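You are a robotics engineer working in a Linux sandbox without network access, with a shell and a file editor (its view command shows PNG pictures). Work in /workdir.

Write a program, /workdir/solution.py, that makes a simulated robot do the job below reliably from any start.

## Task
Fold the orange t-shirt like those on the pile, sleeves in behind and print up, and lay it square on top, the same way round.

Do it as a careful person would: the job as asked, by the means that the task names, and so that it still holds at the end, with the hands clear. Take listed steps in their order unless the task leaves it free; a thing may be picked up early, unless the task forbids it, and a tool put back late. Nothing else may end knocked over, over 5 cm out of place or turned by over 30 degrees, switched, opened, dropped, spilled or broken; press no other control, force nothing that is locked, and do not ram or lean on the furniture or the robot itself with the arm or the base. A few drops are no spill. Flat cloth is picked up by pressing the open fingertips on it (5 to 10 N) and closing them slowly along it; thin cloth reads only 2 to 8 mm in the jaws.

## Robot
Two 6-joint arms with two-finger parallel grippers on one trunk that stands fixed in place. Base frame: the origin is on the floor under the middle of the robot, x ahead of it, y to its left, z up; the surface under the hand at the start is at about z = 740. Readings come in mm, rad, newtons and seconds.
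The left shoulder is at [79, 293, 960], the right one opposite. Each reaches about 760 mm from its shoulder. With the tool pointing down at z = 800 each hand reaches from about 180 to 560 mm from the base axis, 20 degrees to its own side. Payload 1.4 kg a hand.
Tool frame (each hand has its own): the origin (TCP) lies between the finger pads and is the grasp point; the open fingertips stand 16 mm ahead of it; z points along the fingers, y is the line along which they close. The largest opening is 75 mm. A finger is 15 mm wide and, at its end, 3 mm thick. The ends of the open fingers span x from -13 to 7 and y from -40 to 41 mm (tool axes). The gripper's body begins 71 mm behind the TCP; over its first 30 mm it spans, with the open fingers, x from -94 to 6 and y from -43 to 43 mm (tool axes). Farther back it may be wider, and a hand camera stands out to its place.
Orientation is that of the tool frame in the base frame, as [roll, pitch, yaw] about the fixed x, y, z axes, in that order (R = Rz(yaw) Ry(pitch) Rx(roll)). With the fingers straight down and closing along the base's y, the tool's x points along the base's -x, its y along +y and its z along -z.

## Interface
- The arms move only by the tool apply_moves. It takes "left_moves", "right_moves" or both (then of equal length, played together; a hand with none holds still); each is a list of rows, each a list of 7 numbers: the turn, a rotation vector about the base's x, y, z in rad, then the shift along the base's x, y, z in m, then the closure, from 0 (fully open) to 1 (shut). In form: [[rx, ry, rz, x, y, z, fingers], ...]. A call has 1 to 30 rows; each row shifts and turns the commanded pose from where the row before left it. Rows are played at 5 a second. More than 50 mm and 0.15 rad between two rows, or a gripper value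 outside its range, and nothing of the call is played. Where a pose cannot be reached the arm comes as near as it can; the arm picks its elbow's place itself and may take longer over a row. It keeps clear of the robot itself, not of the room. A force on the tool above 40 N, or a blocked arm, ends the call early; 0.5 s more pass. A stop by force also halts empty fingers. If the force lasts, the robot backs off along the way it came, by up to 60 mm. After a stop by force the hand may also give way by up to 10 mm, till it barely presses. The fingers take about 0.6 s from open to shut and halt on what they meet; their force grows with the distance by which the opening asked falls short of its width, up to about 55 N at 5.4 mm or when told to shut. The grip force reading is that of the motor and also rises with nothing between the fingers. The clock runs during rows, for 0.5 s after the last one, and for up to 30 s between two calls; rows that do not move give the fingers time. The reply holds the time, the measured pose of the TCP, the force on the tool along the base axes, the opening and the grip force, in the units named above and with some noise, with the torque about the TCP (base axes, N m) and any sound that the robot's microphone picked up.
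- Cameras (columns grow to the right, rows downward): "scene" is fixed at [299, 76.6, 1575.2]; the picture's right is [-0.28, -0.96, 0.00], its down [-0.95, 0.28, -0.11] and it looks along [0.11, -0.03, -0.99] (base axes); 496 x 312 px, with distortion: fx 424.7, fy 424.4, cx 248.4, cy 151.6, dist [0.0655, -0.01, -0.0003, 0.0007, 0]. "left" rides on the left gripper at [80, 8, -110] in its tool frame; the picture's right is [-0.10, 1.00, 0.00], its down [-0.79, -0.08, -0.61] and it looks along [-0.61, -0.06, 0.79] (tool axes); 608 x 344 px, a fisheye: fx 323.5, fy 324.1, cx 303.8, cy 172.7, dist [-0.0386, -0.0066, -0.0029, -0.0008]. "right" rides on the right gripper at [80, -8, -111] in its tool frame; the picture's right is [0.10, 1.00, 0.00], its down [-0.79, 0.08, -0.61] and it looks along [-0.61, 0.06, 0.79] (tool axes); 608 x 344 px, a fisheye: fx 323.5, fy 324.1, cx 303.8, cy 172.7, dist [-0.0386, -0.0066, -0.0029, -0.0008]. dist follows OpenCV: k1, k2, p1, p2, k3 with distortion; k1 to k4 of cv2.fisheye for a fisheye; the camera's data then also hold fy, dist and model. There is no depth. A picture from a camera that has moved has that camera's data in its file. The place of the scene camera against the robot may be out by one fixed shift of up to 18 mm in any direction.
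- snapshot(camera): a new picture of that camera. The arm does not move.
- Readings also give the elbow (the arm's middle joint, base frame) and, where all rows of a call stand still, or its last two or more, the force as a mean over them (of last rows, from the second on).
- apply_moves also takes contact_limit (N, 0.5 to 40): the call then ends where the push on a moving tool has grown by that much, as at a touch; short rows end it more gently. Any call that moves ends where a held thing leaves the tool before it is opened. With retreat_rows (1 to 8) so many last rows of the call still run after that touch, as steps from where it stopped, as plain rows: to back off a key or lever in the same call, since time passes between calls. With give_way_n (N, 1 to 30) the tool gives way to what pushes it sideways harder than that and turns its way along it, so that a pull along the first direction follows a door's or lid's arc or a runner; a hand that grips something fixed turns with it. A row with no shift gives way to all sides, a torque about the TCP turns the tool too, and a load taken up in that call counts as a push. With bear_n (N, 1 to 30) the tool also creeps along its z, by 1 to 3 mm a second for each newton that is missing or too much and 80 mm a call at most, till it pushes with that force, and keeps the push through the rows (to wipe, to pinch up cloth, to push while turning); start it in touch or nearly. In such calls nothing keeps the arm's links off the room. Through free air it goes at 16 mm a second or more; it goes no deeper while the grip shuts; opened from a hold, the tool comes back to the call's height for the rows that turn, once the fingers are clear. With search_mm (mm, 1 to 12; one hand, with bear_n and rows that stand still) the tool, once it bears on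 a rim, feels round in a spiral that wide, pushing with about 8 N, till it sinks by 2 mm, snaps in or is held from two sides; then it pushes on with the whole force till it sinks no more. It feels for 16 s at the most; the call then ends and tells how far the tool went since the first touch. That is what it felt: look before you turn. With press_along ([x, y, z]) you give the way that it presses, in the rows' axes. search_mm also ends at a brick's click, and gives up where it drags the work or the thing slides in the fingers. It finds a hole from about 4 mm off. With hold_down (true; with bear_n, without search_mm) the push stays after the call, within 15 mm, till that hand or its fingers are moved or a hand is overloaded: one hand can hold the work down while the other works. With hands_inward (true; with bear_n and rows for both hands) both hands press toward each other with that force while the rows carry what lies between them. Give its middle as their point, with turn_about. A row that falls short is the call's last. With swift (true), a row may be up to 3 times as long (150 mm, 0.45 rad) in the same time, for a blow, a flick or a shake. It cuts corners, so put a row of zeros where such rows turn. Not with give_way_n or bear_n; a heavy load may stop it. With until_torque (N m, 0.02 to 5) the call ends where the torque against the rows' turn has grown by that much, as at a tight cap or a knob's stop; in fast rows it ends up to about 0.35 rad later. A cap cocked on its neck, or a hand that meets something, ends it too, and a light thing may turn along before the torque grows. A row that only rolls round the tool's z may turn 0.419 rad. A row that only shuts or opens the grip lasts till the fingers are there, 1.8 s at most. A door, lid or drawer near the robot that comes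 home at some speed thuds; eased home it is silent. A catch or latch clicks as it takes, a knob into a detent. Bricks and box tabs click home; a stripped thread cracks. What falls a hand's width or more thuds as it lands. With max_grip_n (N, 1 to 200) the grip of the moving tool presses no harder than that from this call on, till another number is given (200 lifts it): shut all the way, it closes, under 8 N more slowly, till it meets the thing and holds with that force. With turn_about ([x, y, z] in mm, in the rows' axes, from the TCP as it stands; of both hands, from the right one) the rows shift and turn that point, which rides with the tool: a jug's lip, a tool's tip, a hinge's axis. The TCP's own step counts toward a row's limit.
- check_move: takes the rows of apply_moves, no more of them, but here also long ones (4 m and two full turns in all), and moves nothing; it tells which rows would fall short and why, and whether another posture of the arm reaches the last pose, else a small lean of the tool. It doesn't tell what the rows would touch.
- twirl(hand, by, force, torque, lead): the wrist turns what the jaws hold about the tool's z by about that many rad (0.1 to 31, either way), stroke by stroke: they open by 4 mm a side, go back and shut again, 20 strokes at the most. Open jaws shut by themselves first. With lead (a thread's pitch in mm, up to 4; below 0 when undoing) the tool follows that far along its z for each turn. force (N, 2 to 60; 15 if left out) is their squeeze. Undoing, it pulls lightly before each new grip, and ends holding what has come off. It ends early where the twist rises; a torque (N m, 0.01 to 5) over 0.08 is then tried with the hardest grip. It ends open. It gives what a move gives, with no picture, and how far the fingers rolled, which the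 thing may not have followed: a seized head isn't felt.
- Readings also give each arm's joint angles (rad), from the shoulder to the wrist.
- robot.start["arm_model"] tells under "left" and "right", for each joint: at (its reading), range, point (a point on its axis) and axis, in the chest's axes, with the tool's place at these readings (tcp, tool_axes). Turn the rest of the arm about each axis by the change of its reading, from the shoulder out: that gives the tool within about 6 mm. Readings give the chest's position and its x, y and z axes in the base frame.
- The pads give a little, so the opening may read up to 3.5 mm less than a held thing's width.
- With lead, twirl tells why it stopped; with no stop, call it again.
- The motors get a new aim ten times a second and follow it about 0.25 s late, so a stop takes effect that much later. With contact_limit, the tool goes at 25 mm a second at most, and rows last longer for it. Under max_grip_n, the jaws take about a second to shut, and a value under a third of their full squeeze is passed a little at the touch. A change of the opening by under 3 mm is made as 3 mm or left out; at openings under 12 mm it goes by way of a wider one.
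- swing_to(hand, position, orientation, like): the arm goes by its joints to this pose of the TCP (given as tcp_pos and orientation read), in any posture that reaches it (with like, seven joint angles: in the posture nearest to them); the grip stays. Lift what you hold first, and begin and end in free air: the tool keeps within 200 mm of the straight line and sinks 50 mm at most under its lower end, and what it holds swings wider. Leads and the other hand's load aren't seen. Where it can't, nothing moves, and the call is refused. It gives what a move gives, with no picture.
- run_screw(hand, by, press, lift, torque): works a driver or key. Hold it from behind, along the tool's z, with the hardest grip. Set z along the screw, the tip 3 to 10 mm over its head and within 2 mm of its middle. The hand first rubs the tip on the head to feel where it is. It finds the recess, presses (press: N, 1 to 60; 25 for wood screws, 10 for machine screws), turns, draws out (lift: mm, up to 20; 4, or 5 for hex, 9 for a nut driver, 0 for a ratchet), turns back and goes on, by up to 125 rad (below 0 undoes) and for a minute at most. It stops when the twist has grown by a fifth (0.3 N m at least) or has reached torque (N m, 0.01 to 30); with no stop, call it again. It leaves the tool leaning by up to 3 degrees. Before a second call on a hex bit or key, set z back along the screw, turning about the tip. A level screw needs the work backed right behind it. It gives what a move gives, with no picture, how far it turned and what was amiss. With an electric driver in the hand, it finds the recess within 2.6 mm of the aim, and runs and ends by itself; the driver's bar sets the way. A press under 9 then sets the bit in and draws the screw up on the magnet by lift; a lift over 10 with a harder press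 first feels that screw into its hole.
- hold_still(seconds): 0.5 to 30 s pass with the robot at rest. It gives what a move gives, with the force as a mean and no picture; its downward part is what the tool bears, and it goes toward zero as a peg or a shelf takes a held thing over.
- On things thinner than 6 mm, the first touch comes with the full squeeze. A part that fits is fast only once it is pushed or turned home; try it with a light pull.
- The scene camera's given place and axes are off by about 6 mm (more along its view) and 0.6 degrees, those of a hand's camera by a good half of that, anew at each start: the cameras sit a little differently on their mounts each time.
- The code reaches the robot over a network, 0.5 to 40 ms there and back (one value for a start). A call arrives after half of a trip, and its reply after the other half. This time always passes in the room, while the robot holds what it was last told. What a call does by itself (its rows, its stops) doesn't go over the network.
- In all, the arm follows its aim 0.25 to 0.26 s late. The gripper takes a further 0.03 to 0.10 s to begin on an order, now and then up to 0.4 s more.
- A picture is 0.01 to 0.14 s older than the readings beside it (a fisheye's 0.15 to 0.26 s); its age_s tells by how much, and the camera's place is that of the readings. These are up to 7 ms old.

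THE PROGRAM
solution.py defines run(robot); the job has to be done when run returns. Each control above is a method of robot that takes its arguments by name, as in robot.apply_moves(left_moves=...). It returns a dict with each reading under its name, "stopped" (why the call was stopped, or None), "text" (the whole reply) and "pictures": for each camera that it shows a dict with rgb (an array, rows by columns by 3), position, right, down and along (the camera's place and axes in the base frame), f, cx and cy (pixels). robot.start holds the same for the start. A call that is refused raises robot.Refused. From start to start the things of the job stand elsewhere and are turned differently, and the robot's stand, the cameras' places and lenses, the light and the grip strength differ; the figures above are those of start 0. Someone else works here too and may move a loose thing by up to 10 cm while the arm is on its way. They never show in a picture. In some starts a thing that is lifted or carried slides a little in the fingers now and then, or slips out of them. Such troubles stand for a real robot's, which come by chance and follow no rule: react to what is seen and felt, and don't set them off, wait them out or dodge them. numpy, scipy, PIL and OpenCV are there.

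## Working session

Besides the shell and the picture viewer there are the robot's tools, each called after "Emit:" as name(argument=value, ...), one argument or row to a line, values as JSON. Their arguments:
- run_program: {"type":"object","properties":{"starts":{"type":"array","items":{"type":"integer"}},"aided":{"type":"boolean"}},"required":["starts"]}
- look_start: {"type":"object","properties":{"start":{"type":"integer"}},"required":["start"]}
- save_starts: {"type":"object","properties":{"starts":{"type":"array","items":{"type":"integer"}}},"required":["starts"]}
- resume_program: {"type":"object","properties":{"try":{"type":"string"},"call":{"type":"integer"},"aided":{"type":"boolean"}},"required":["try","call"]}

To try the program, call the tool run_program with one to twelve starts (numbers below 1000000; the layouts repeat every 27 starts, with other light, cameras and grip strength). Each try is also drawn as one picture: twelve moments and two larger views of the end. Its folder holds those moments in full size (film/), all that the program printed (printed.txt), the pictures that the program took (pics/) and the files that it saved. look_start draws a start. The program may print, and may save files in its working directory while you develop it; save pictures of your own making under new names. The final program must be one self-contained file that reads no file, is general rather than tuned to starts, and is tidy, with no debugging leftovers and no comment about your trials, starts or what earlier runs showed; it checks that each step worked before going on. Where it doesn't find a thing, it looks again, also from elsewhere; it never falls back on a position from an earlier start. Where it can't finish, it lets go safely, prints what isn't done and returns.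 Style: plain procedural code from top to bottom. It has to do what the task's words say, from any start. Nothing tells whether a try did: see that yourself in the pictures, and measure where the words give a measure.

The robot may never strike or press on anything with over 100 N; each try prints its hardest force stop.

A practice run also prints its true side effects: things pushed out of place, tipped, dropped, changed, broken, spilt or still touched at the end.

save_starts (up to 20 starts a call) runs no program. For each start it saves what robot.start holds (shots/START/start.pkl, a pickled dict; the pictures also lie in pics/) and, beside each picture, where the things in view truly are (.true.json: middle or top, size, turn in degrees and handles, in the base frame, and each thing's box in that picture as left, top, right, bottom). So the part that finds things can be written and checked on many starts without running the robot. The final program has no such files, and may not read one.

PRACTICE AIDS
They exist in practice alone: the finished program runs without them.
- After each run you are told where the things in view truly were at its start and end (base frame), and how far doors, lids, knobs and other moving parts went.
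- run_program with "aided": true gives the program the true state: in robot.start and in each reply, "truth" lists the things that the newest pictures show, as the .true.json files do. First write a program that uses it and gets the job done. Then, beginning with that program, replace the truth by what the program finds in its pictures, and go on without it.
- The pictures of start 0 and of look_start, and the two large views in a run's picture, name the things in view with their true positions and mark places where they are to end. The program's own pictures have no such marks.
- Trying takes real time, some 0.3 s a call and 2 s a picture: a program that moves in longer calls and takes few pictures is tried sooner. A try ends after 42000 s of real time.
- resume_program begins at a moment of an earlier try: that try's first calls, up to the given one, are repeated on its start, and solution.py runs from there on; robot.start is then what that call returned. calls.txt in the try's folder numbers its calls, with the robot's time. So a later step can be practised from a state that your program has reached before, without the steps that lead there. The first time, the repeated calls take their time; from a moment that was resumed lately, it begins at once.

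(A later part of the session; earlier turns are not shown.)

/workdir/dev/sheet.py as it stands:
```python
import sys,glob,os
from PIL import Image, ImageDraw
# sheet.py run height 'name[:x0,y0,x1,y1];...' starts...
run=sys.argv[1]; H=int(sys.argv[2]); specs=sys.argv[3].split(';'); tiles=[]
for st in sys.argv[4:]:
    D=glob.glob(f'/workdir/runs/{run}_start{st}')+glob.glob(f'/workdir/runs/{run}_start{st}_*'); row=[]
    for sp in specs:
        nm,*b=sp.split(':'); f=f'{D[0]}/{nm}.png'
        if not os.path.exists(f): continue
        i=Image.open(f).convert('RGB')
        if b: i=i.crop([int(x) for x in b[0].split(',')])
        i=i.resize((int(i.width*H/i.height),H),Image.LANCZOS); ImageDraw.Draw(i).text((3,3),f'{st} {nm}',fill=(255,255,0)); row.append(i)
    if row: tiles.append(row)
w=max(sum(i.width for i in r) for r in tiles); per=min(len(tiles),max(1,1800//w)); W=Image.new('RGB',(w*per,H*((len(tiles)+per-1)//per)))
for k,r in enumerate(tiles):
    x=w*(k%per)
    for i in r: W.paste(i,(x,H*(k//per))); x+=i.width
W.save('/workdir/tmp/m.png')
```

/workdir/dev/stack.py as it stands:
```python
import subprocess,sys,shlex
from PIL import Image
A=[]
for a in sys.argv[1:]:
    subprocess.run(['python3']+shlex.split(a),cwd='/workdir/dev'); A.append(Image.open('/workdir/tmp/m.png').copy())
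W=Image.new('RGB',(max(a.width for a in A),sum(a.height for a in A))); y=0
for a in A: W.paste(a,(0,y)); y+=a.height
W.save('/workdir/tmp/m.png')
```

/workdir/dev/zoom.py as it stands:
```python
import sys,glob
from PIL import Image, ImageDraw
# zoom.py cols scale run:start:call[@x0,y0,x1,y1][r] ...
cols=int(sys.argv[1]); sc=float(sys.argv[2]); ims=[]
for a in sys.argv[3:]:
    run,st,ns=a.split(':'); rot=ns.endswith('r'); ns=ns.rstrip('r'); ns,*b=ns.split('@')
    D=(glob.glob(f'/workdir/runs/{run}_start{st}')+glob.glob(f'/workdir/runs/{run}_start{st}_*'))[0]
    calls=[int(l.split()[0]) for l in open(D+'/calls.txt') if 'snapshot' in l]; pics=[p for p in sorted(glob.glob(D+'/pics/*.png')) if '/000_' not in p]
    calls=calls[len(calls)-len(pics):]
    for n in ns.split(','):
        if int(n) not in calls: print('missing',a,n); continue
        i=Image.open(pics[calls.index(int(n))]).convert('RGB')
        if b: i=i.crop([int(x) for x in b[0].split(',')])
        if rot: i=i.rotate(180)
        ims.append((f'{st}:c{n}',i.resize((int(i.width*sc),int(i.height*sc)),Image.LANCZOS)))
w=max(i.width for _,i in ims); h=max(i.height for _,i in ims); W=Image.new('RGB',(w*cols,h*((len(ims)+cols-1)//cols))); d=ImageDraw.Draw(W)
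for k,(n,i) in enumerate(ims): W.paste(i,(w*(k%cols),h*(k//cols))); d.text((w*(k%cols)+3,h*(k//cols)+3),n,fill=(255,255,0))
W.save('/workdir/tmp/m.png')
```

Emit:
run_program(
  starts=[0,1,3,4,6,7,8,9,10,11,12,13],
  aided=true,
)

```text
start 0: the program ran to its end; ended at 148 s after 137 calls; force stops 0; side effects: none; picture: runs/011_start0/film.png
truly, at the start (base frame, mm): orange t-shirt middle [529.0, -1.0, 742.0], its own corners (two of the hem, then the upper outer ends) [[313.0, -188.0, 742.0], [284.0, 144.0, 742.0], [621.0, 260.0, 743.0], [666.0, -243.0, 743.0]], the middle of its top edge [731.0, 17.0, 742.0], 100% lying open
truly, at the end (base frame, mm): orange t-shirt middle [436.0, -458.0, 796.0], its own corners (two of the hem, then the upper outer ends) [[544.0, -448.0, 795.0], [517.0, -531.0, 788.0], [473.0, -404.0, 795.0], [453.0, -493.0, 797.0]], the middle of its top edge [544.0, -466.0, 793.0], 26% lying open; folded orange t-shirt middle [446.0, -436.0, 771.0], turned -91.0 degrees; folded orange t-shirt middle [462.0, -435.0, 750.0], turned -93.0 degrees

start 1: the program ran to its end; ended at 142 s after 137 calls; force stops 0; side effects: none; picture: runs/011_start1/film.png
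truly, at the start (base frame, mm): orange t-shirt middle [456.0, -15.0, 742.0], its own corners (two of the hem, then the upper outer ends) [[227.0, -185.0, 742.0], [222.0, 148.0, 742.0], [567.0, 239.0, 743.0], [574.0, -266.0, 743.0]], the middle of its top edge [659.0, -12.0, 742.0], 100% lying open; folded orange t-shirt middle [452.0, -388.0, 771.0], turned -83.0 degrees; folded orange t-shirt middle [464.0, -379.0, 750.0], turned -86.0 degrees
truly, at the end (base frame, mm): orange t-shirt middle [438.0, -414.0, 793.0], its own corners (two of the hem, then the upper outer ends) [[530.0, -340.0, 781.0], [516.0, -457.0, 778.0], [473.0, -350.0, 800.0], [468.0, -427.0, 792.0]], the middle of its top edge [542.0, -405.0, 763.0], 25% lying open; folded orange t-shirt middle [399.0, -378.0, 771.0], turned -85.0 degrees; folded orange t-shirt middle [458.0, -378.0, 750.0], turned -86.0 degrees

start 3: the program ran to its end; ended at 146 s after 137 calls; force stops 0; side effects: none; picture: runs/011_start3/film.png
truly, at the start (base frame, mm): orange t-shirt middle [475.0, -42.0, 742.0], its own corners (two of the hem, then the upper outer ends) [[223.0, -175.0, 742.0], [268.0, 155.0, 742.0], [623.0, 193.0, 743.0], [554.0, -307.0, 743.0]], the middle of its top edge [676.0, -69.0, 742.0], 100% lying open; folded orange t-shirt middle [448.0, -455.0, 771.0], turned -102.0 degrees; folded orange t-shirt middle [458.0, -456.0, 750.0], turned -105.0 degrees
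truly, at the end (base frame, mm): orange t-shirt middle [435.0, -458.0, 797.0], its own corners (two of the hem, then the upper outer ends) [[542.0, -453.0, 787.0], [509.0, -514.0, 792.0], [478.0, -424.0, 800.0], [452.0, -492.0, 792.0]], the middle of its top edge [539.0, -487.0, 783.0], 26% lying open; folded orange t-shirt middle [448.0, -455.0, 771.0], turned -102.0 degrees; folded orange t-shirt middle [458.0, -456.0, 750.0], turned -105.0 degrees

start 4: the program ran to its end; ended at 148 s after 137 calls; force stops 0; side effects: none; picture: runs/011_start4/film.png
truly, at the start (base frame, mm): orange t-shirt middle [440.0, 63.0, 742.0], its own corners (two of the hem, then the upper outer ends) [[203.0, -96.0, 742.0], [214.0, 237.0, 742.0], [563.0, 312.0, 743.0], [547.0, -193.0, 743.0]], the middle of its top edge [643.0, 57.0, 742.0], 100% lying open; folded orange t-shirt middle [333.0, -307.0, 771.0], turned -114.0 degrees; folded orange t-shirt middle [342.0, -303.0, 750.0], turned -117.0 degrees
truly, at the end (base frame, mm): orange t-shirt middle [320.0, -281.0, 792.0], its own corners (two of the hem, then the upper outer ends) [[415.0, -231.0, 755.0], [409.0, -366.0, 788.0], [348.0, -226.0, 794.0], [345.0, -304.0, 790.0]], the middle of its top edge [429.0, -301.0, 786.0], 27% lying open; folded orange t-shirt middle [333.0, -307.0, 771.0], turned -114.0 degrees; folded orange t-shirt middle [342.0, -303.0, 750.0], turned -117.0 degrees

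start 6: the program ran to its end; ended at 151 s after 140 calls; force stops 0; side effects: none; picture: runs/011_start6/film.png
truly, at the start (base frame, mm): orange t-shirt middle [473.0, 43.0, 742.0], its own corners (two of the hem, then the upper outer ends) [[268.0, -156.0, 742.0], [220.0, 174.0, 742.0], [550.0, 309.0, 743.0], [624.0, -190.0, 743.0]], the middle of its top edge [674.0, 73.0, 742.0], 100% lying open; folded orange t-shirt middle [395.0, -462.0, 771.0], turned -58.0 degrees; folded orange t-shirt middle [401.0, -457.0, 750.0], turned -61.0 degrees
truly, at the end (base frame, mm): orange t-shirt middle [388.0, -497.0, 787.0], its own corners (two of the hem, then the upper outer ends) [[464.0, -422.0, 765.0], [498.0, -485.0, 764.0], [384.0, -437.0, 796.0], [428.0, -496.0, 785.0]], the middle of its top edge [476.0, -439.0, 761.0], 25% lying open; folded orange t-shirt middle [296.0, -485.0, 771.0], turned -68.0 degrees; folded orange t-shirt middle [367.0, -472.0, 750.0], turned -67.0 degrees

start 7: the program ran to its end; ended at 147 s after 137 calls; force stops 0; side effects: none; picture: runs/011_start7/film.png
truly, at the start (base frame, mm): orange t-shirt middle [524.0, 19.0, 742.0], its own corners (two of the hem, then the upper outer ends) [[275.0, -120.0, 742.0], [313.0, 211.0, 742.0], [667.0, 257.0, 743.0], [610.0, -244.0, 743.0]], the middle of its top edge [726.0, -4.0, 742.0], 100% lying open; folded orange t-shirt middle [420.0, -399.0, 771.0], turned -101.0 degrees; folded orange t-shirt middle [430.0, -401.0, 750.0], turned -103.0 degrees
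truly, at the end (base frame, mm): orange t-shirt middle [397.0, -401.0, 797.0], its own corners (two of the hem, then the upper outer ends) [[493.0, -405.0, 790.0], [495.0, -474.0, 793.0], [413.0, -367.0, 795.0], [417.0, -451.0, 793.0]], the middle of its top edge [507.0, -408.0, 785.0], 26% lying open; folded orange t-shirt middle [410.0, -394.0, 771.0], turned -102.0 degrees; folded orange t-shirt middle [427.0, -399.0, 750.0], turned -104.0 degrees

start 8: the program ran to its end; ended at 143 s after 137 calls; force stops 0; side effects: none; picture: runs/011_start8/film.png
truly, at the start (base frame, mm): orange t-shirt middle [449.0, 44.0, 742.0], its own corners (two of the hem, then the upper outer ends) [[194.0, -84.0, 742.0], [246.0, 245.0, 742.0], [602.0, 276.0, 743.0], [523.0, -223.0, 743.0]], the middle of its top edge [649.0, 13.0, 742.0], 100% lying open; folded orange t-shirt middle [354.0, -437.0, 771.0], turned -69.0 degrees
truly, at the end (base frame, mm): orange t-shirt middle [331.0, -445.0, 796.0], its own corners (two of the hem, then the upper outer ends) [[420.0, -373.0, 792.0], [444.0, -465.0, 787.0], [324.0, -411.0, 794.0], [366.0, -474.0, 795.0]], the middle of its top edge [430.0, -409.0, 789.0], 24% lying open; folded orange t-shirt middle [354.0, -437.0, 771.0], turned -69.0 degrees; folded orange t-shirt middle [362.0, -428.0, 750.0], turned -72.0 degrees

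start 9: the program ran to its end; ended at 153 s after 146 calls; force stops 0; side effects: none; picture: runs/011_start9/film.png
truly, at the start (base frame, mm): orange t-shirt middle [486.0, 3.0, 742.0], its own corners (two of the hem, then the upper outer ends) [[311.0, -223.0, 742.0], [217.0, 97.0, 742.0], [524.0, 277.0, 743.0], [668.0, -207.0, 743.0]], the middle of its top edge [680.0, 60.0, 742.0], 100% lying open; folded orange t-shirt middle [433.0, -415.0, 771.0], turned -73.0 degrees; folded orange t-shirt middle [442.0, -404.0, 750.0], turned -76.0 degrees
truly, at the end (base frame, mm): orange t-shirt middle [423.0, -436.0, 795.0], its own corners (two of the hem, then the upper outer ends) [[502.0, -333.0, 790.0], [537.0, -470.0, 788.0], [437.0, -375.0, 801.0], [443.0, -473.0, 795.0]], the middle of its top edge [524.0, -408.0, 789.0], 26% lying open; folded orange t-shirt middle [431.0, -415.0, 771.0], turned -72.0 degrees; folded orange t-shirt middle [442.0, -404.0, 750.0], turned -76.0 degrees

start 10: the program ran to its end; ended at 145 s after 137 calls; force stops 0; side effects: none; picture: runs/011_start10/film.png
truly, at the start (base frame, mm): orange t-shirt middle [513.0, 11.0, 742.0], its own corners (two of the hem, then the upper outer ends) [[337.0, -214.0, 742.0], [244.0, 106.0, 742.0], [553.0, 285.0, 743.0], [693.0, -200.0, 743.0]], the middle of its top edge [708.0, 67.0, 742.0], 100% lying open; folded orange t-shirt middle [450.0, -448.0, 771.0], turned -98.0 degrees; folded orange t-shirt middle [460.0, -452.0, 750.0], turned -101.0 degrees
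truly, at the end (base frame, mm): orange t-shirt middle [446.0, -453.0, 796.0], its own corners (two of the hem, then the upper outer ends) [[538.0, -400.0, 788.0], [545.0, -517.0, 780.0], [469.0, -402.0, 803.0], [465.0, -476.0, 791.0]], the middle of its top edge [551.0, -449.0, 780.0], 25% lying open; folded orange t-shirt middle [430.0, -440.0, 771.0], turned -97.0 degrees; folded orange t-shirt middle [455.0, -450.0, 750.0], turned -101.0 degrees

start 11: the program ran to its end; ended at 153 s after 137 calls; force stops 0; side effects: none; picture: runs/011_start11/film.png
truly, at the start (base frame, mm): orange t-shirt middle [453.0, 130.0, 742.0], its own corners (two of the hem, then the upper outer ends) [[197.0, 4.0, 742.0], [252.0, 333.0, 742.0], [608.0, 360.0, 743.0], [524.0, -138.0, 743.0]], the middle of its top edge [653.0, 96.0, 742.0], 100% lying open; folded orange t-shirt middle [461.0, -357.0, 771.0], turned -104.0 degrees; folded orange t-shirt middle [470.0, -357.0, 750.0], turned -107.0 degrees
truly, at the end (base frame, mm): orange t-shirt middle [454.0, -361.0, 798.0], its own corners (two of the hem, then the upper outer ends) [[585.0, -334.0, 781.0], [573.0, -415.0, 794.0], [467.0, -311.0, 805.0], [466.0, -404.0, 796.0]], the middle of its top edge [550.0, -378.0, 798.0], 24% lying open; folded orange t-shirt middle [451.0, -352.0, 771.0], turned -105.0 degrees; folded orange t-shirt middle [470.0, -357.0, 750.0], turned -107.0 degrees

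start 12: the program ran to its end; ended at 148 s after 137 calls; force stops 0; side effects: none; picture: runs/011_start12/film.png
truly, at the start (base frame, mm): orange t-shirt middle [496.0, 42.0, 742.0], its own corners (two of the hem, then the upper outer ends) [[235.0, -74.0, 742.0], [303.0, 252.0, 742.0], [660.0, 266.0, 743.0], [557.0, -229.0, 743.0]], the middle of its top edge [695.0, 1.0, 742.0], 100% lying open; folded orange t-shirt middle [501.0, -375.0, 771.0], turned -96.0 degrees; folded orange t-shirt middle [511.0, -378.0, 750.0], turned -99.0 degrees
truly, at the end (base frame, mm): orange t-shirt middle [481.0, -380.0, 797.0], its own corners (two of the hem, then the upper outer ends) [[571.0, -334.0, 788.0], [567.0, -424.0, 779.0], [499.0, -332.0, 796.0], [512.0, -409.0, 799.0]], the middle of its top edge [583.0, -378.0, 776.0], 25% lying open; folded orange t-shirt middle [460.0, -351.0, 771.0], turned -95.0 degrees; folded orange t-shirt middle [491.0, -368.0, 750.0], turned -100.0 degrees

start 13: the program ran to its end; ended at 155 s after 140 calls; force stops 0; side effects: none; picture: runs/011_start13/film.png
truly, at the start (base frame, mm): orange t-shirt middle [438.0, -129.0, 742.0], its own corners (two of the hem, then the upper outer ends) [[251.0, -344.0, 742.0], [175.0, -19.0, 742.0], [492.0, 143.0, 743.0], [607.0, -348.0, 743.0]], the middle of its top edge [635.0, -82.0, 742.0], 100% lying open; folded orange t-shirt middle [382.0, -509.0, 771.0], turned -82.0 degrees; folded orange t-shirt middle [394.0, -499.0, 750.0], turned -85.0 degrees
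truly, at the end (base frame, mm): orange t-shirt middle [369.0, -525.0, 794.0], its own corners (two of the hem, then the upper outer ends) [[509.0, -475.0, 793.0], [494.0, -592.0, 778.0], [380.0, -457.0, 794.0], [371.0, -534.0, 792.0]], the middle of its top edge [456.0, -523.0, 796.0], 27% lying open; folded orange t-shirt middle [382.0, -509.0, 771.0], turned -82.0 degrees; folded orange t-shirt middle [394.0, -499.0, 750.0], turned -85.0 degrees
```

```bash
cd /workdir/dev; for s in 0 1 3 4 6 7 8 9 10 11 12 13; do echo "== $s $(grep -h 'FOLD round' ../runs/011_start$s/log.txt | cut -c11-) $(grep -h 'MEASURE\|PILE' ../runs/011_start$s/log.txt | tr '\n' ' ' | sed 's/in seen frame//g')"; grep -h "RESULT" ../runs/011_start$s/log.txt | sed 's/own.*neck/neck/'; done; python sheet.py 011 340 'final' 0 1 3 4 6 7 8 9 10 11 12 13
```

```text
== 0  {'inset': 20, 'H': 80, 'zr': 26} MEASURE [545.2 -22.9   6. ] 207 200 0.82 PILE true  [2. 2.] 0.5 PILE now  [-4.  6.] -0.5 771.0 
RESULT corners [[5, -93], [205, -115], [210, 59], [20, 71]] neck [213. -28.] top 818.0
== 1  {'inset': 20, 'H': 100, 'zr': 16} MEASURE [548.1 -30.4   1.8] 206 203 0.86 PILE true  [-2.  6.] 0.0 PILE now  [-53.  26.] -2.0 771.0 
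RESULT corners [[72, 44], [45, -113], [246, -126], [258, 47]] neck [255. -39.] top 822.0
== 3  {'inset': 26, 'H': 80, 'zr': 16} MEASURE [554.  -41.5  -7.4] 209 193 0.85 PILE true  [5. 5.] 0.5 PILE now  [5. 5.] 0.5 771.0 
RESULT corners [[5, -73], [184, -106], [214, 78], [36, 67]] neck [210. -12.] top 826.0
== 4  {'inset': 20, 'H': 100, 'zr': 26} MEASURE [534.5  52.9  -0.7] 205 202 0.77 PILE true  [ 3. -2.] 1.0 PILE now  [ 3. -2.] 1.0 771.0 
RESULT corners [[24, -92], [219, -57], [165, 127], [-10, 78]] neck [200.  45.] top 828.0
== 6  {'inset': 26, 'H': 100, 'zr': 16} MEASURE [559.4  43.2  10.4] 206 198 0.86 PILE true  [ 5. 15.] 0.6 PILE now  [-90.  67.] -9.4 771.0 
RESULT corners [[103, 26], [114, -139], [305, -118], [286, 53]] neck [299. -25.] top 816.0
== 7  {'inset': 32, 'H': 80, 'zr': 26} MEASURE [556.9  14.5  -5.2] 205 199 0.77 PILE true  [3. 8.] -0.1 PILE now  [-7. 13.] -1.1 771.0 
RESULT corners [[33, -94], [208, -101], [206, 83], [14, 72]] neck [212.   6.] top 842.0
== 8  {'inset': 26, 'H': 80, 'zr': 26} MEASURE [539.6  24.7  -7.5] 203 203 0.75 PILE true  [  8. -14.] 2.1 PILE now  [  8. -14.] 2.1 771.0 
RESULT corners [[10, 87], [6, -78], [191, -90], [208, 57]] neck [195.  -1.] top 832.0
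== 9  {'inset': 20, 'H': 100, 'zr': 26} MEASURE [567.6  10.   17.7] 203 210 0.84 PILE true  [8. 4.] -0.4 PILE now  [6. 2.] 0.6 771.0 
RESULT corners [[12, 68], [4, -98], [211, -106], [200, 85]] neck [205. -22.] top 824.0
== 10  {'inset': 32, 'H': 100, 'zr': 16} MEASURE [569.8  16.4  18. ] 211 199 0.79 PILE true  [8. 6.] -0.7 PILE now  [-13.   9.] 0.3 771.0 
RESULT corners [[29, 63], [51, -109], [247, -85], [225, 89]] neck [236.   6.] top 819.0
== 11  {'inset': 26, 'H': 80, 'zr': 16} MEASURE [553.8 106.2 -11.4] 210 205 0.7 PILE true  [5. 4.] 0.3 PILE now  [-6.  8.] -0.7 771.0 
RESULT corners [[40, -97], [249, -56], [207, 85], [31, 54]] neck [217.   1.] top 819.0
== 12  {'inset': 26, 'H': 100, 'zr': 26} MEASURE [553.3  29.6  -9. ] 205 193 0.83 PILE true  [-1.  3.] 0.4 PILE now  [-45.  20.] 1.4 771.0 
RESULT corners [[42, 47], [57, -109], [248, -101], [242, 61]] neck [239. -16.] top 827.0
== 13  {'inset': 20, 'H': 80, 'zr': 16} MEASURE [557.  -88.6  15.8] 227 195 0.64 PILE true  [5. 7.] -0.6 PILE now  [5. 7.] -0.6 771.0 
RESULT corners [[26, 77], [-4, -76], [215, -120], [243, 59]] neck [186. -24.] top 820.0
```

View /workdir/tmp/m.png

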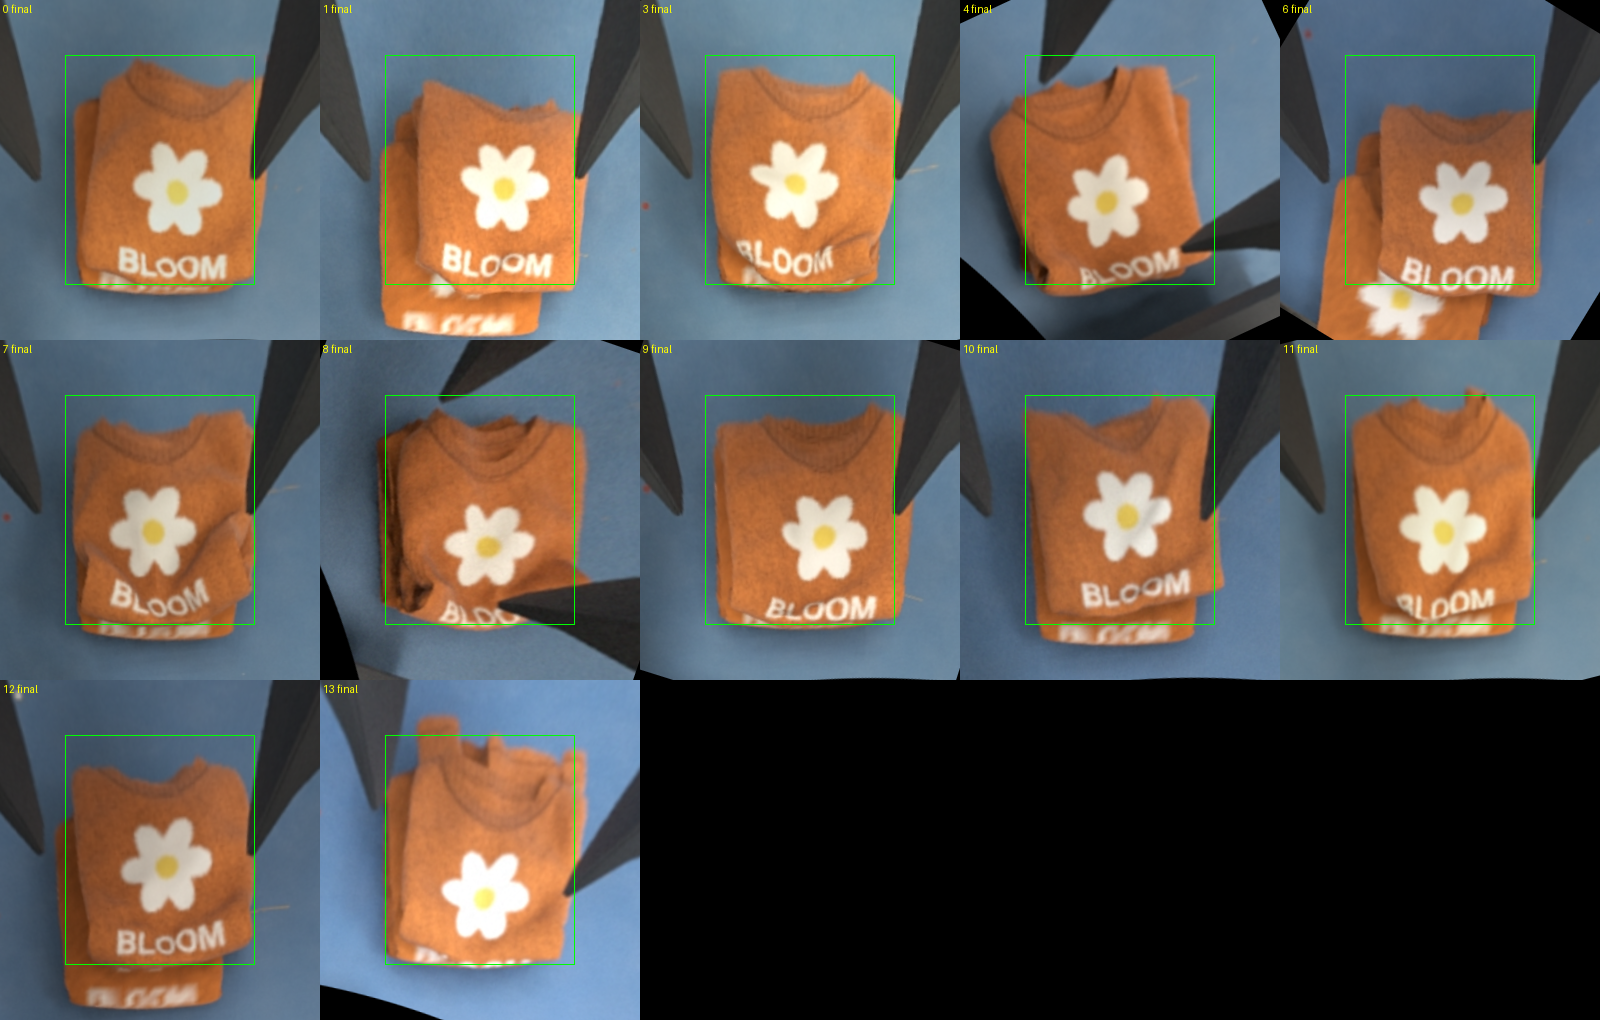

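```bash
cd /workdir/dev; for s in 6 12; do sed -n '/^round/,$p' ../runs/011_start$s/log.txt | cut -c1-100 | grep "^ c" | head -7; done; python zoom.py 4 .75 011:6:123,126,129,131 011:1:120,123,126,128 011:12:120,123,126,128 011:3:120,123,126,128; cp ../tmp/m.png ../tmp/m1.png; python zoom.py 4 1.5 011:6:122,125,128,136@150,40,454,212r 011:1:119,122,125,133@150,40,454,212r 011:12:119,122,125,133@150,40,454,212r;  cp ../tmp/m.png ../tmp/m2.png
```

```text
 c119 roll_round t=135/1511 |r [ 600 -362  786] e=[ -1   3 -13] re=1 tilt=20 op=5.5
 c122 roll_round t=137/1610 |r [ 505 -457  818] e=[10 -2  8] re=2 tilt=5 op=5.5
 c125 roll_round t=139/1676 |r [ 349 -510  798] e=[ 2  3 -1] re=1 tilt=1 op=5.5
 c128 roll_round t=140/1717 |r [ 324 -528  799] e=[ 3 -2  1] re=1 tilt=0 op=5.5
 c131 roll_round t=141/1758 |r [ 285 -547  797] e=[-5 -2 -1] re=1 tilt=1 op=28.3
 c133 roll_round t=143/1781 |r [ 293 -540  873] e=[-6 -1 -5] re=1 tilt=1 op=28.3
 c135 look_at t=146/1790 |r [ 263 -532 1008] e=[ 4 -2  2] re=1 tilt=9 op=74.9
 c116 roll_round t=131/1533 |r [ 717 -394  798] e=[  4   1 -10] re=1 tilt=44 op=4.9
 c119 roll_round t=134/1648 |r [ 594 -435  804] e=[ 6 -5 -6] re=1 tilt=18 op=4.6
 c122 roll_round t=137/1731 |r [ 440 -375  813] e=[ 0 -1  5] re=0 tilt=0 op=4.6
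 c125 roll_round t=138/1763 |r [ 410 -367  809] e=[0 1 1] re=0 tilt=0 op=4.6
 c128 roll_round t=139/1790 |r [ 371 -362  809] e=[-4  2  1] re=2 tilt=1 op=27.5
 c130 roll_round t=140/1800 |r [ 383 -366  882] e=[-2 -1 -6] re=0 tilt=1 op=27.5
 c132 look_at t=143/1805 |r [ 352 -363 1006] e=[ 1 -3  2] re=1 tilt=5 op=74.8
missing 011:6:123,126,129,131 131
missing 011:1:120,123,126,128 128
missing 011:12:120,123,126,128 128
missing 011:3:120,123,126,128 128
missing 011:6:122,125,128,136@150,40,454,212r 122
missing 011:6:122,125,128,136@150,40,454,212r 125
missing 011:6:122,125,128,136@150,40,454,212r 128
missing 011:6:122,125,128,136@150,40,454,212r 136
missing 011:1:119,122,125,133@150,40,454,212r 119
missing 011:1:119,122,125,133@150,40,454,212r 122
missing 011:1:119,122,125,133@150,40,454,212r 125
missing 011:1:119,122,125,133@150,40,454,212r 133
missing 011:12:119,122,125,133@150,40,454,212r 119
missing 011:12:119,122,125,133@150,40,454,212r 122
missing 011:12:119,122,125,133@150,40,454,212r 125
missing 011:12:119,122,125,133@150,40,454,212r 133Traceback (most recent call last):
  File "/workdir/dev/zoom.py", line 16, in <module>
    w=max(i.width for _,i in ims); h=max(i.height for _,i in ims); W=Image.new('RGB',(w*cols,h*((len(ims)+cols-1)//cols))); d=ImageDraw.Draw(W)
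ValueError: max() iterable argument is empty
```

View /workdir/tmp/m1.png

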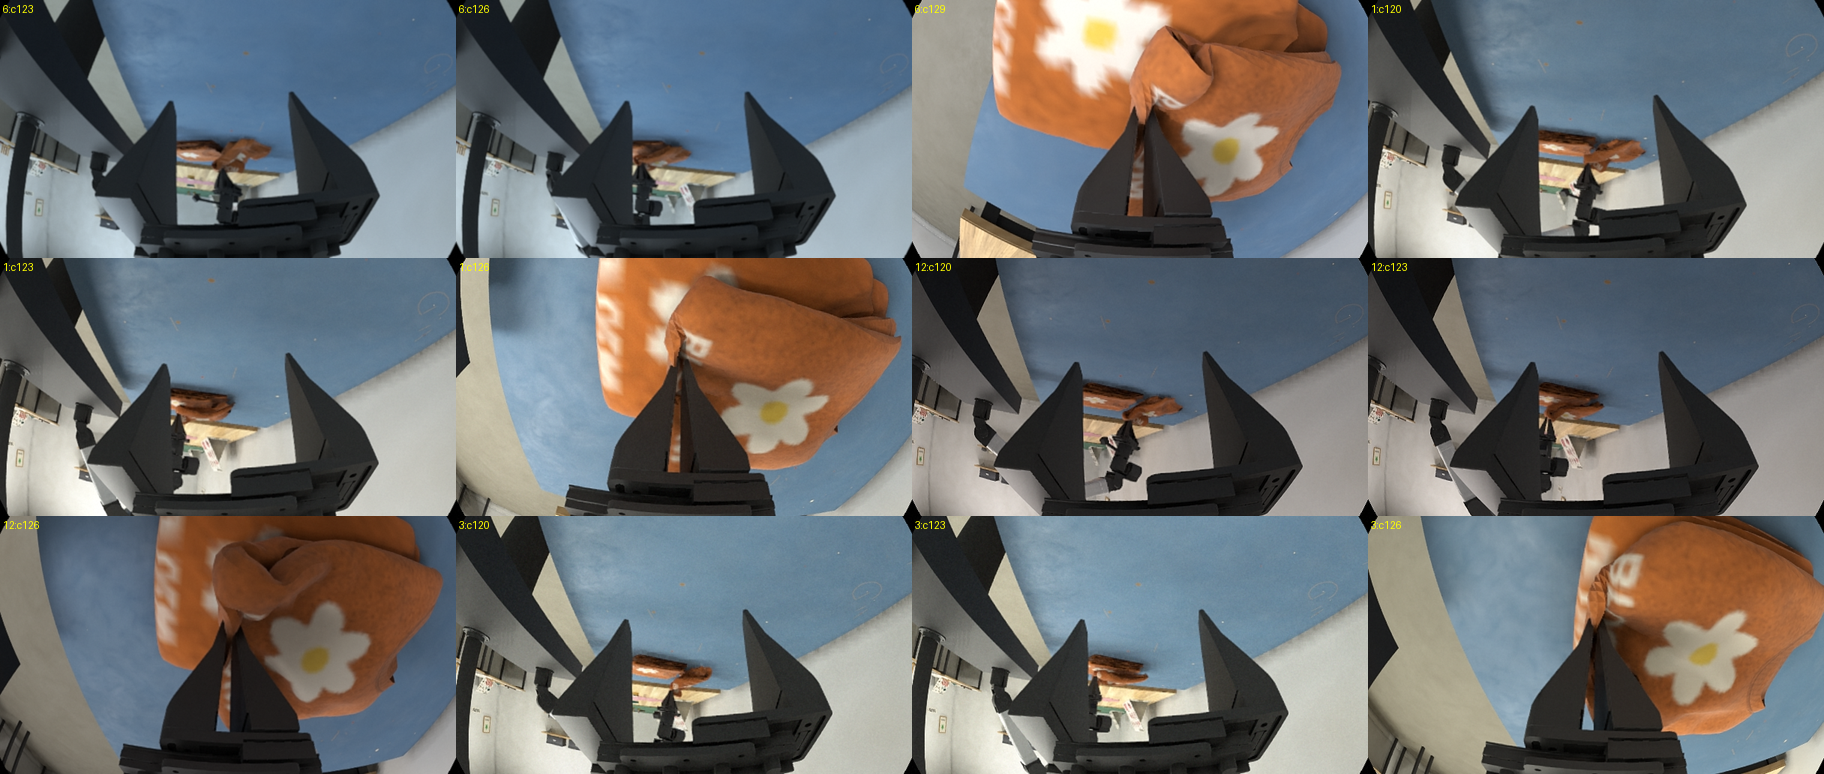

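View /workdir/tmp/m2.png

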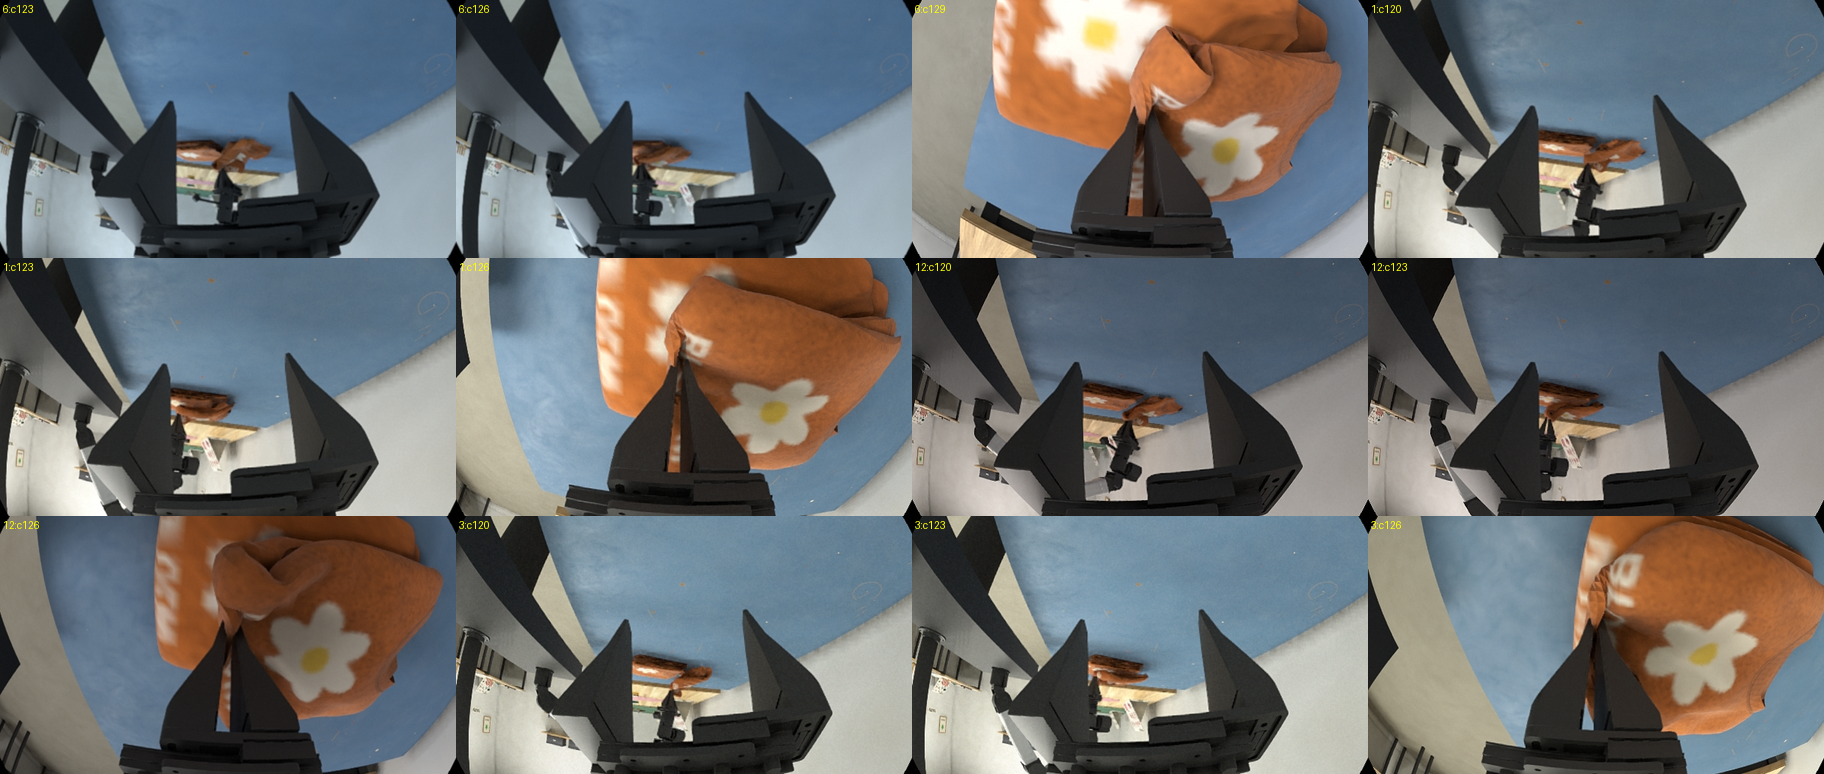

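```bash
cd /workdir/dev; python stack.py "python zoom.py 4 .7 011:6:124,127 011:1:121,124 011:12:121,124 011:9:130,133" "python zoom.py 4 3.2 011:6:123,126@220,160,380,250r 011:1:120,123@220,160,380,250r 011:12:120,123@220,160,380,250r 011:9:129,132@220,160,380,250r"
```

```text
python3.13: can't open file '/workdir/dev/python': [Errno 2] No such file or directory
python3.13: can't open file '/workdir/dev/python': [Errno 2] No such file or directory
```

View /workdir/tmp/m.png

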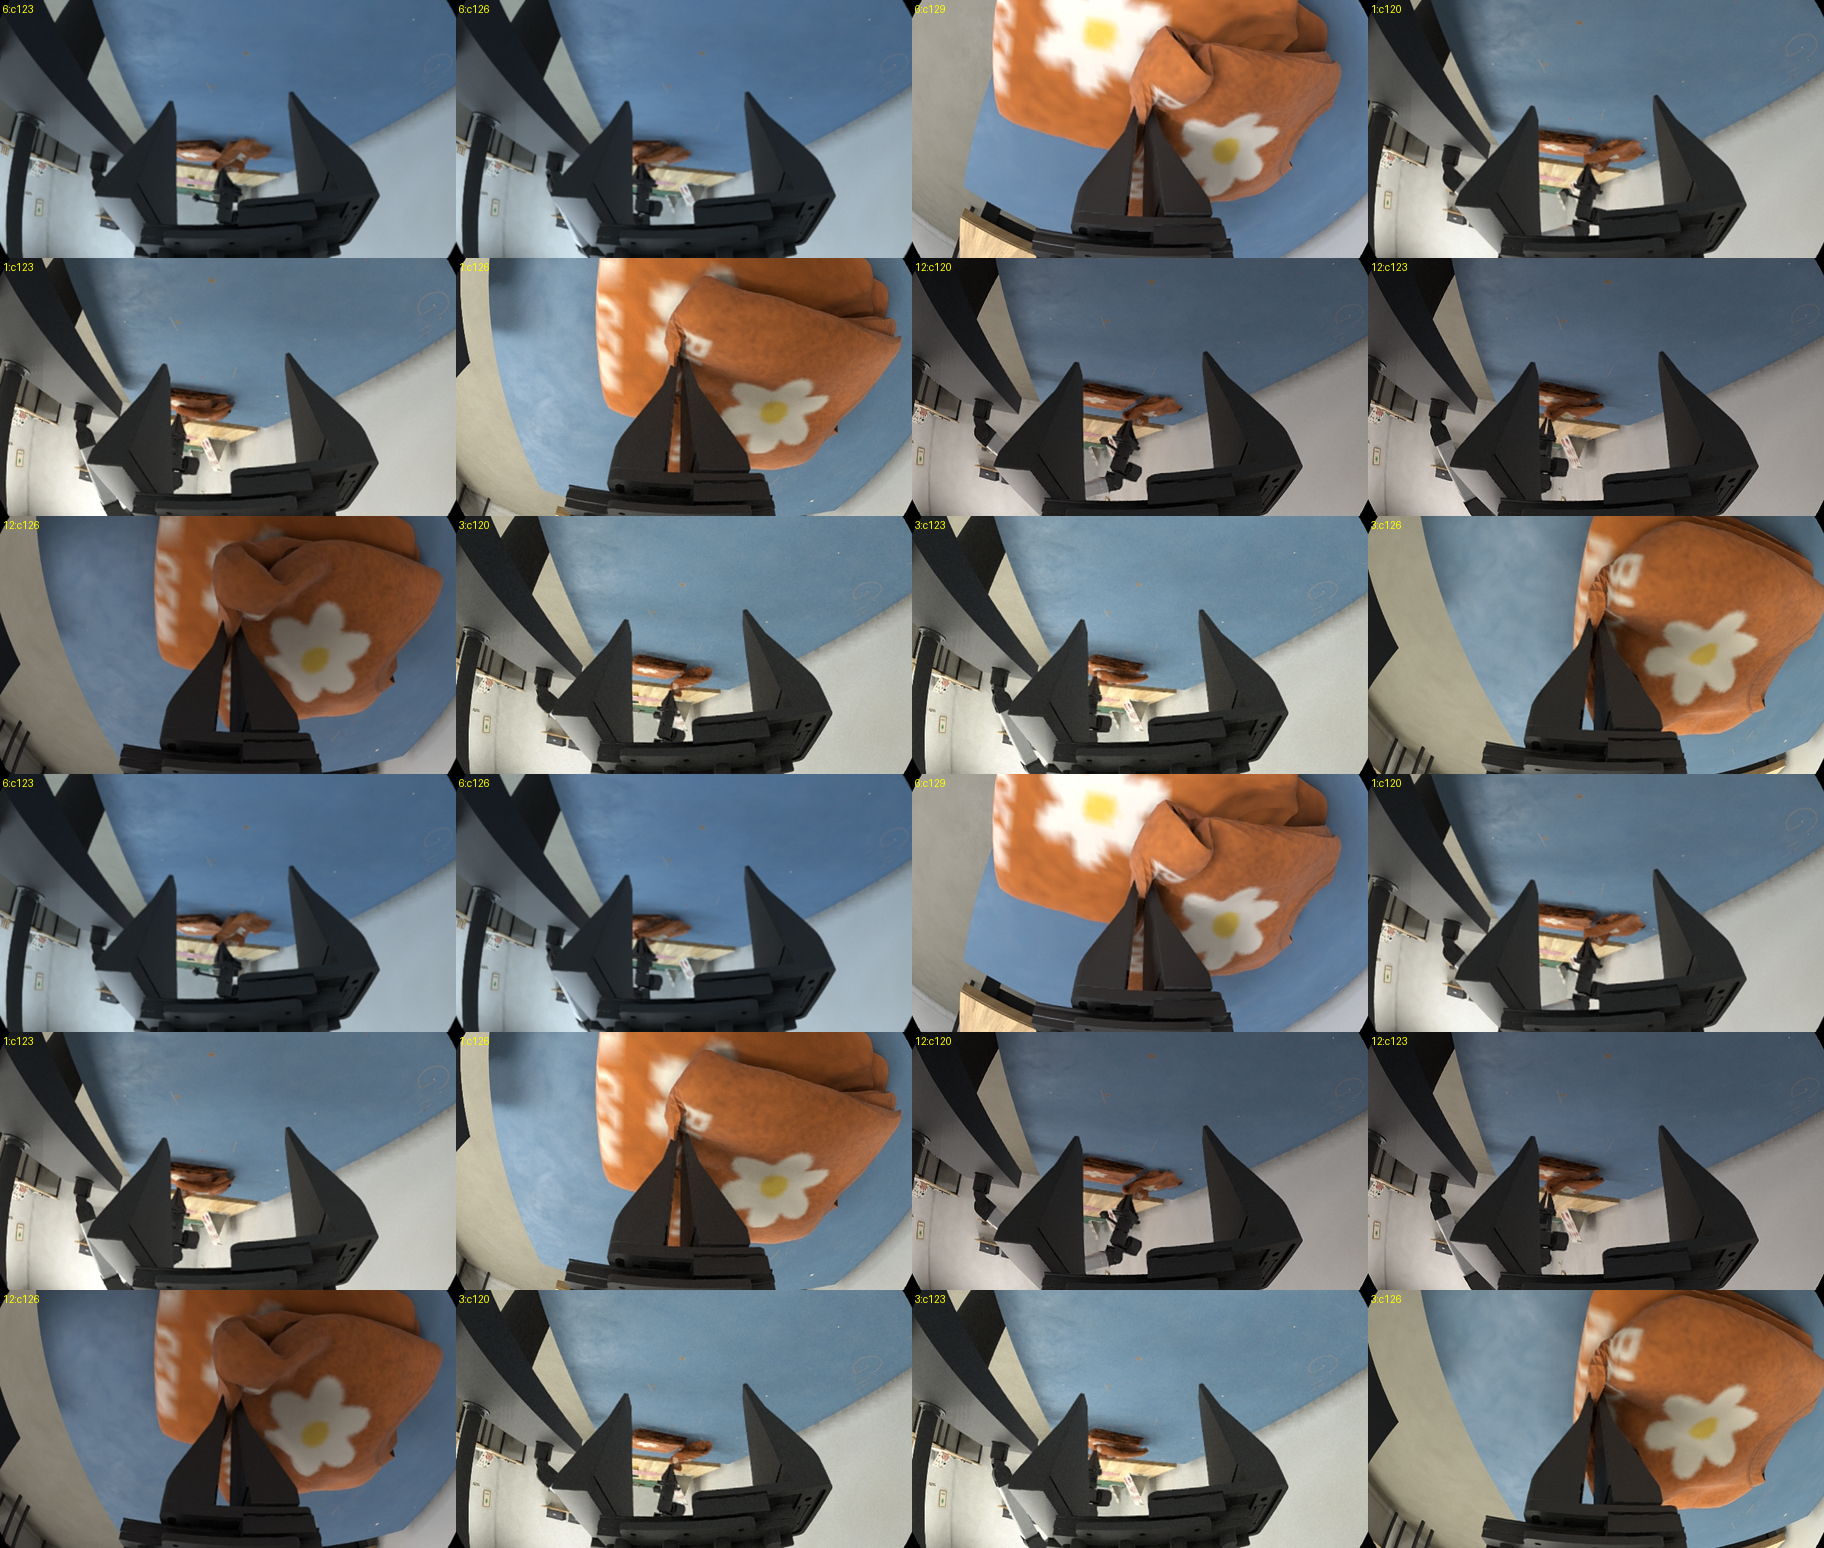

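```bash
cd /workdir/dev; rm ../tmp/m.png; python stack.py "zoom.py 4 .7 011:6:124,127 011:1:121,124 011:12:121,124 011:9:130,133" "zoom.py 4 2.6 011:6:123,126@220,160,380,250r 011:1:120,123@220,160,380,250r 011:12:120,123@220,160,380,250r 011:9:129,132@220,160,380,250r" && ls -la ../tmp/m.png
```

```text
-rw-r--r-- 1 agent agent 1705869 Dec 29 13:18 ../tmp/m.png
```

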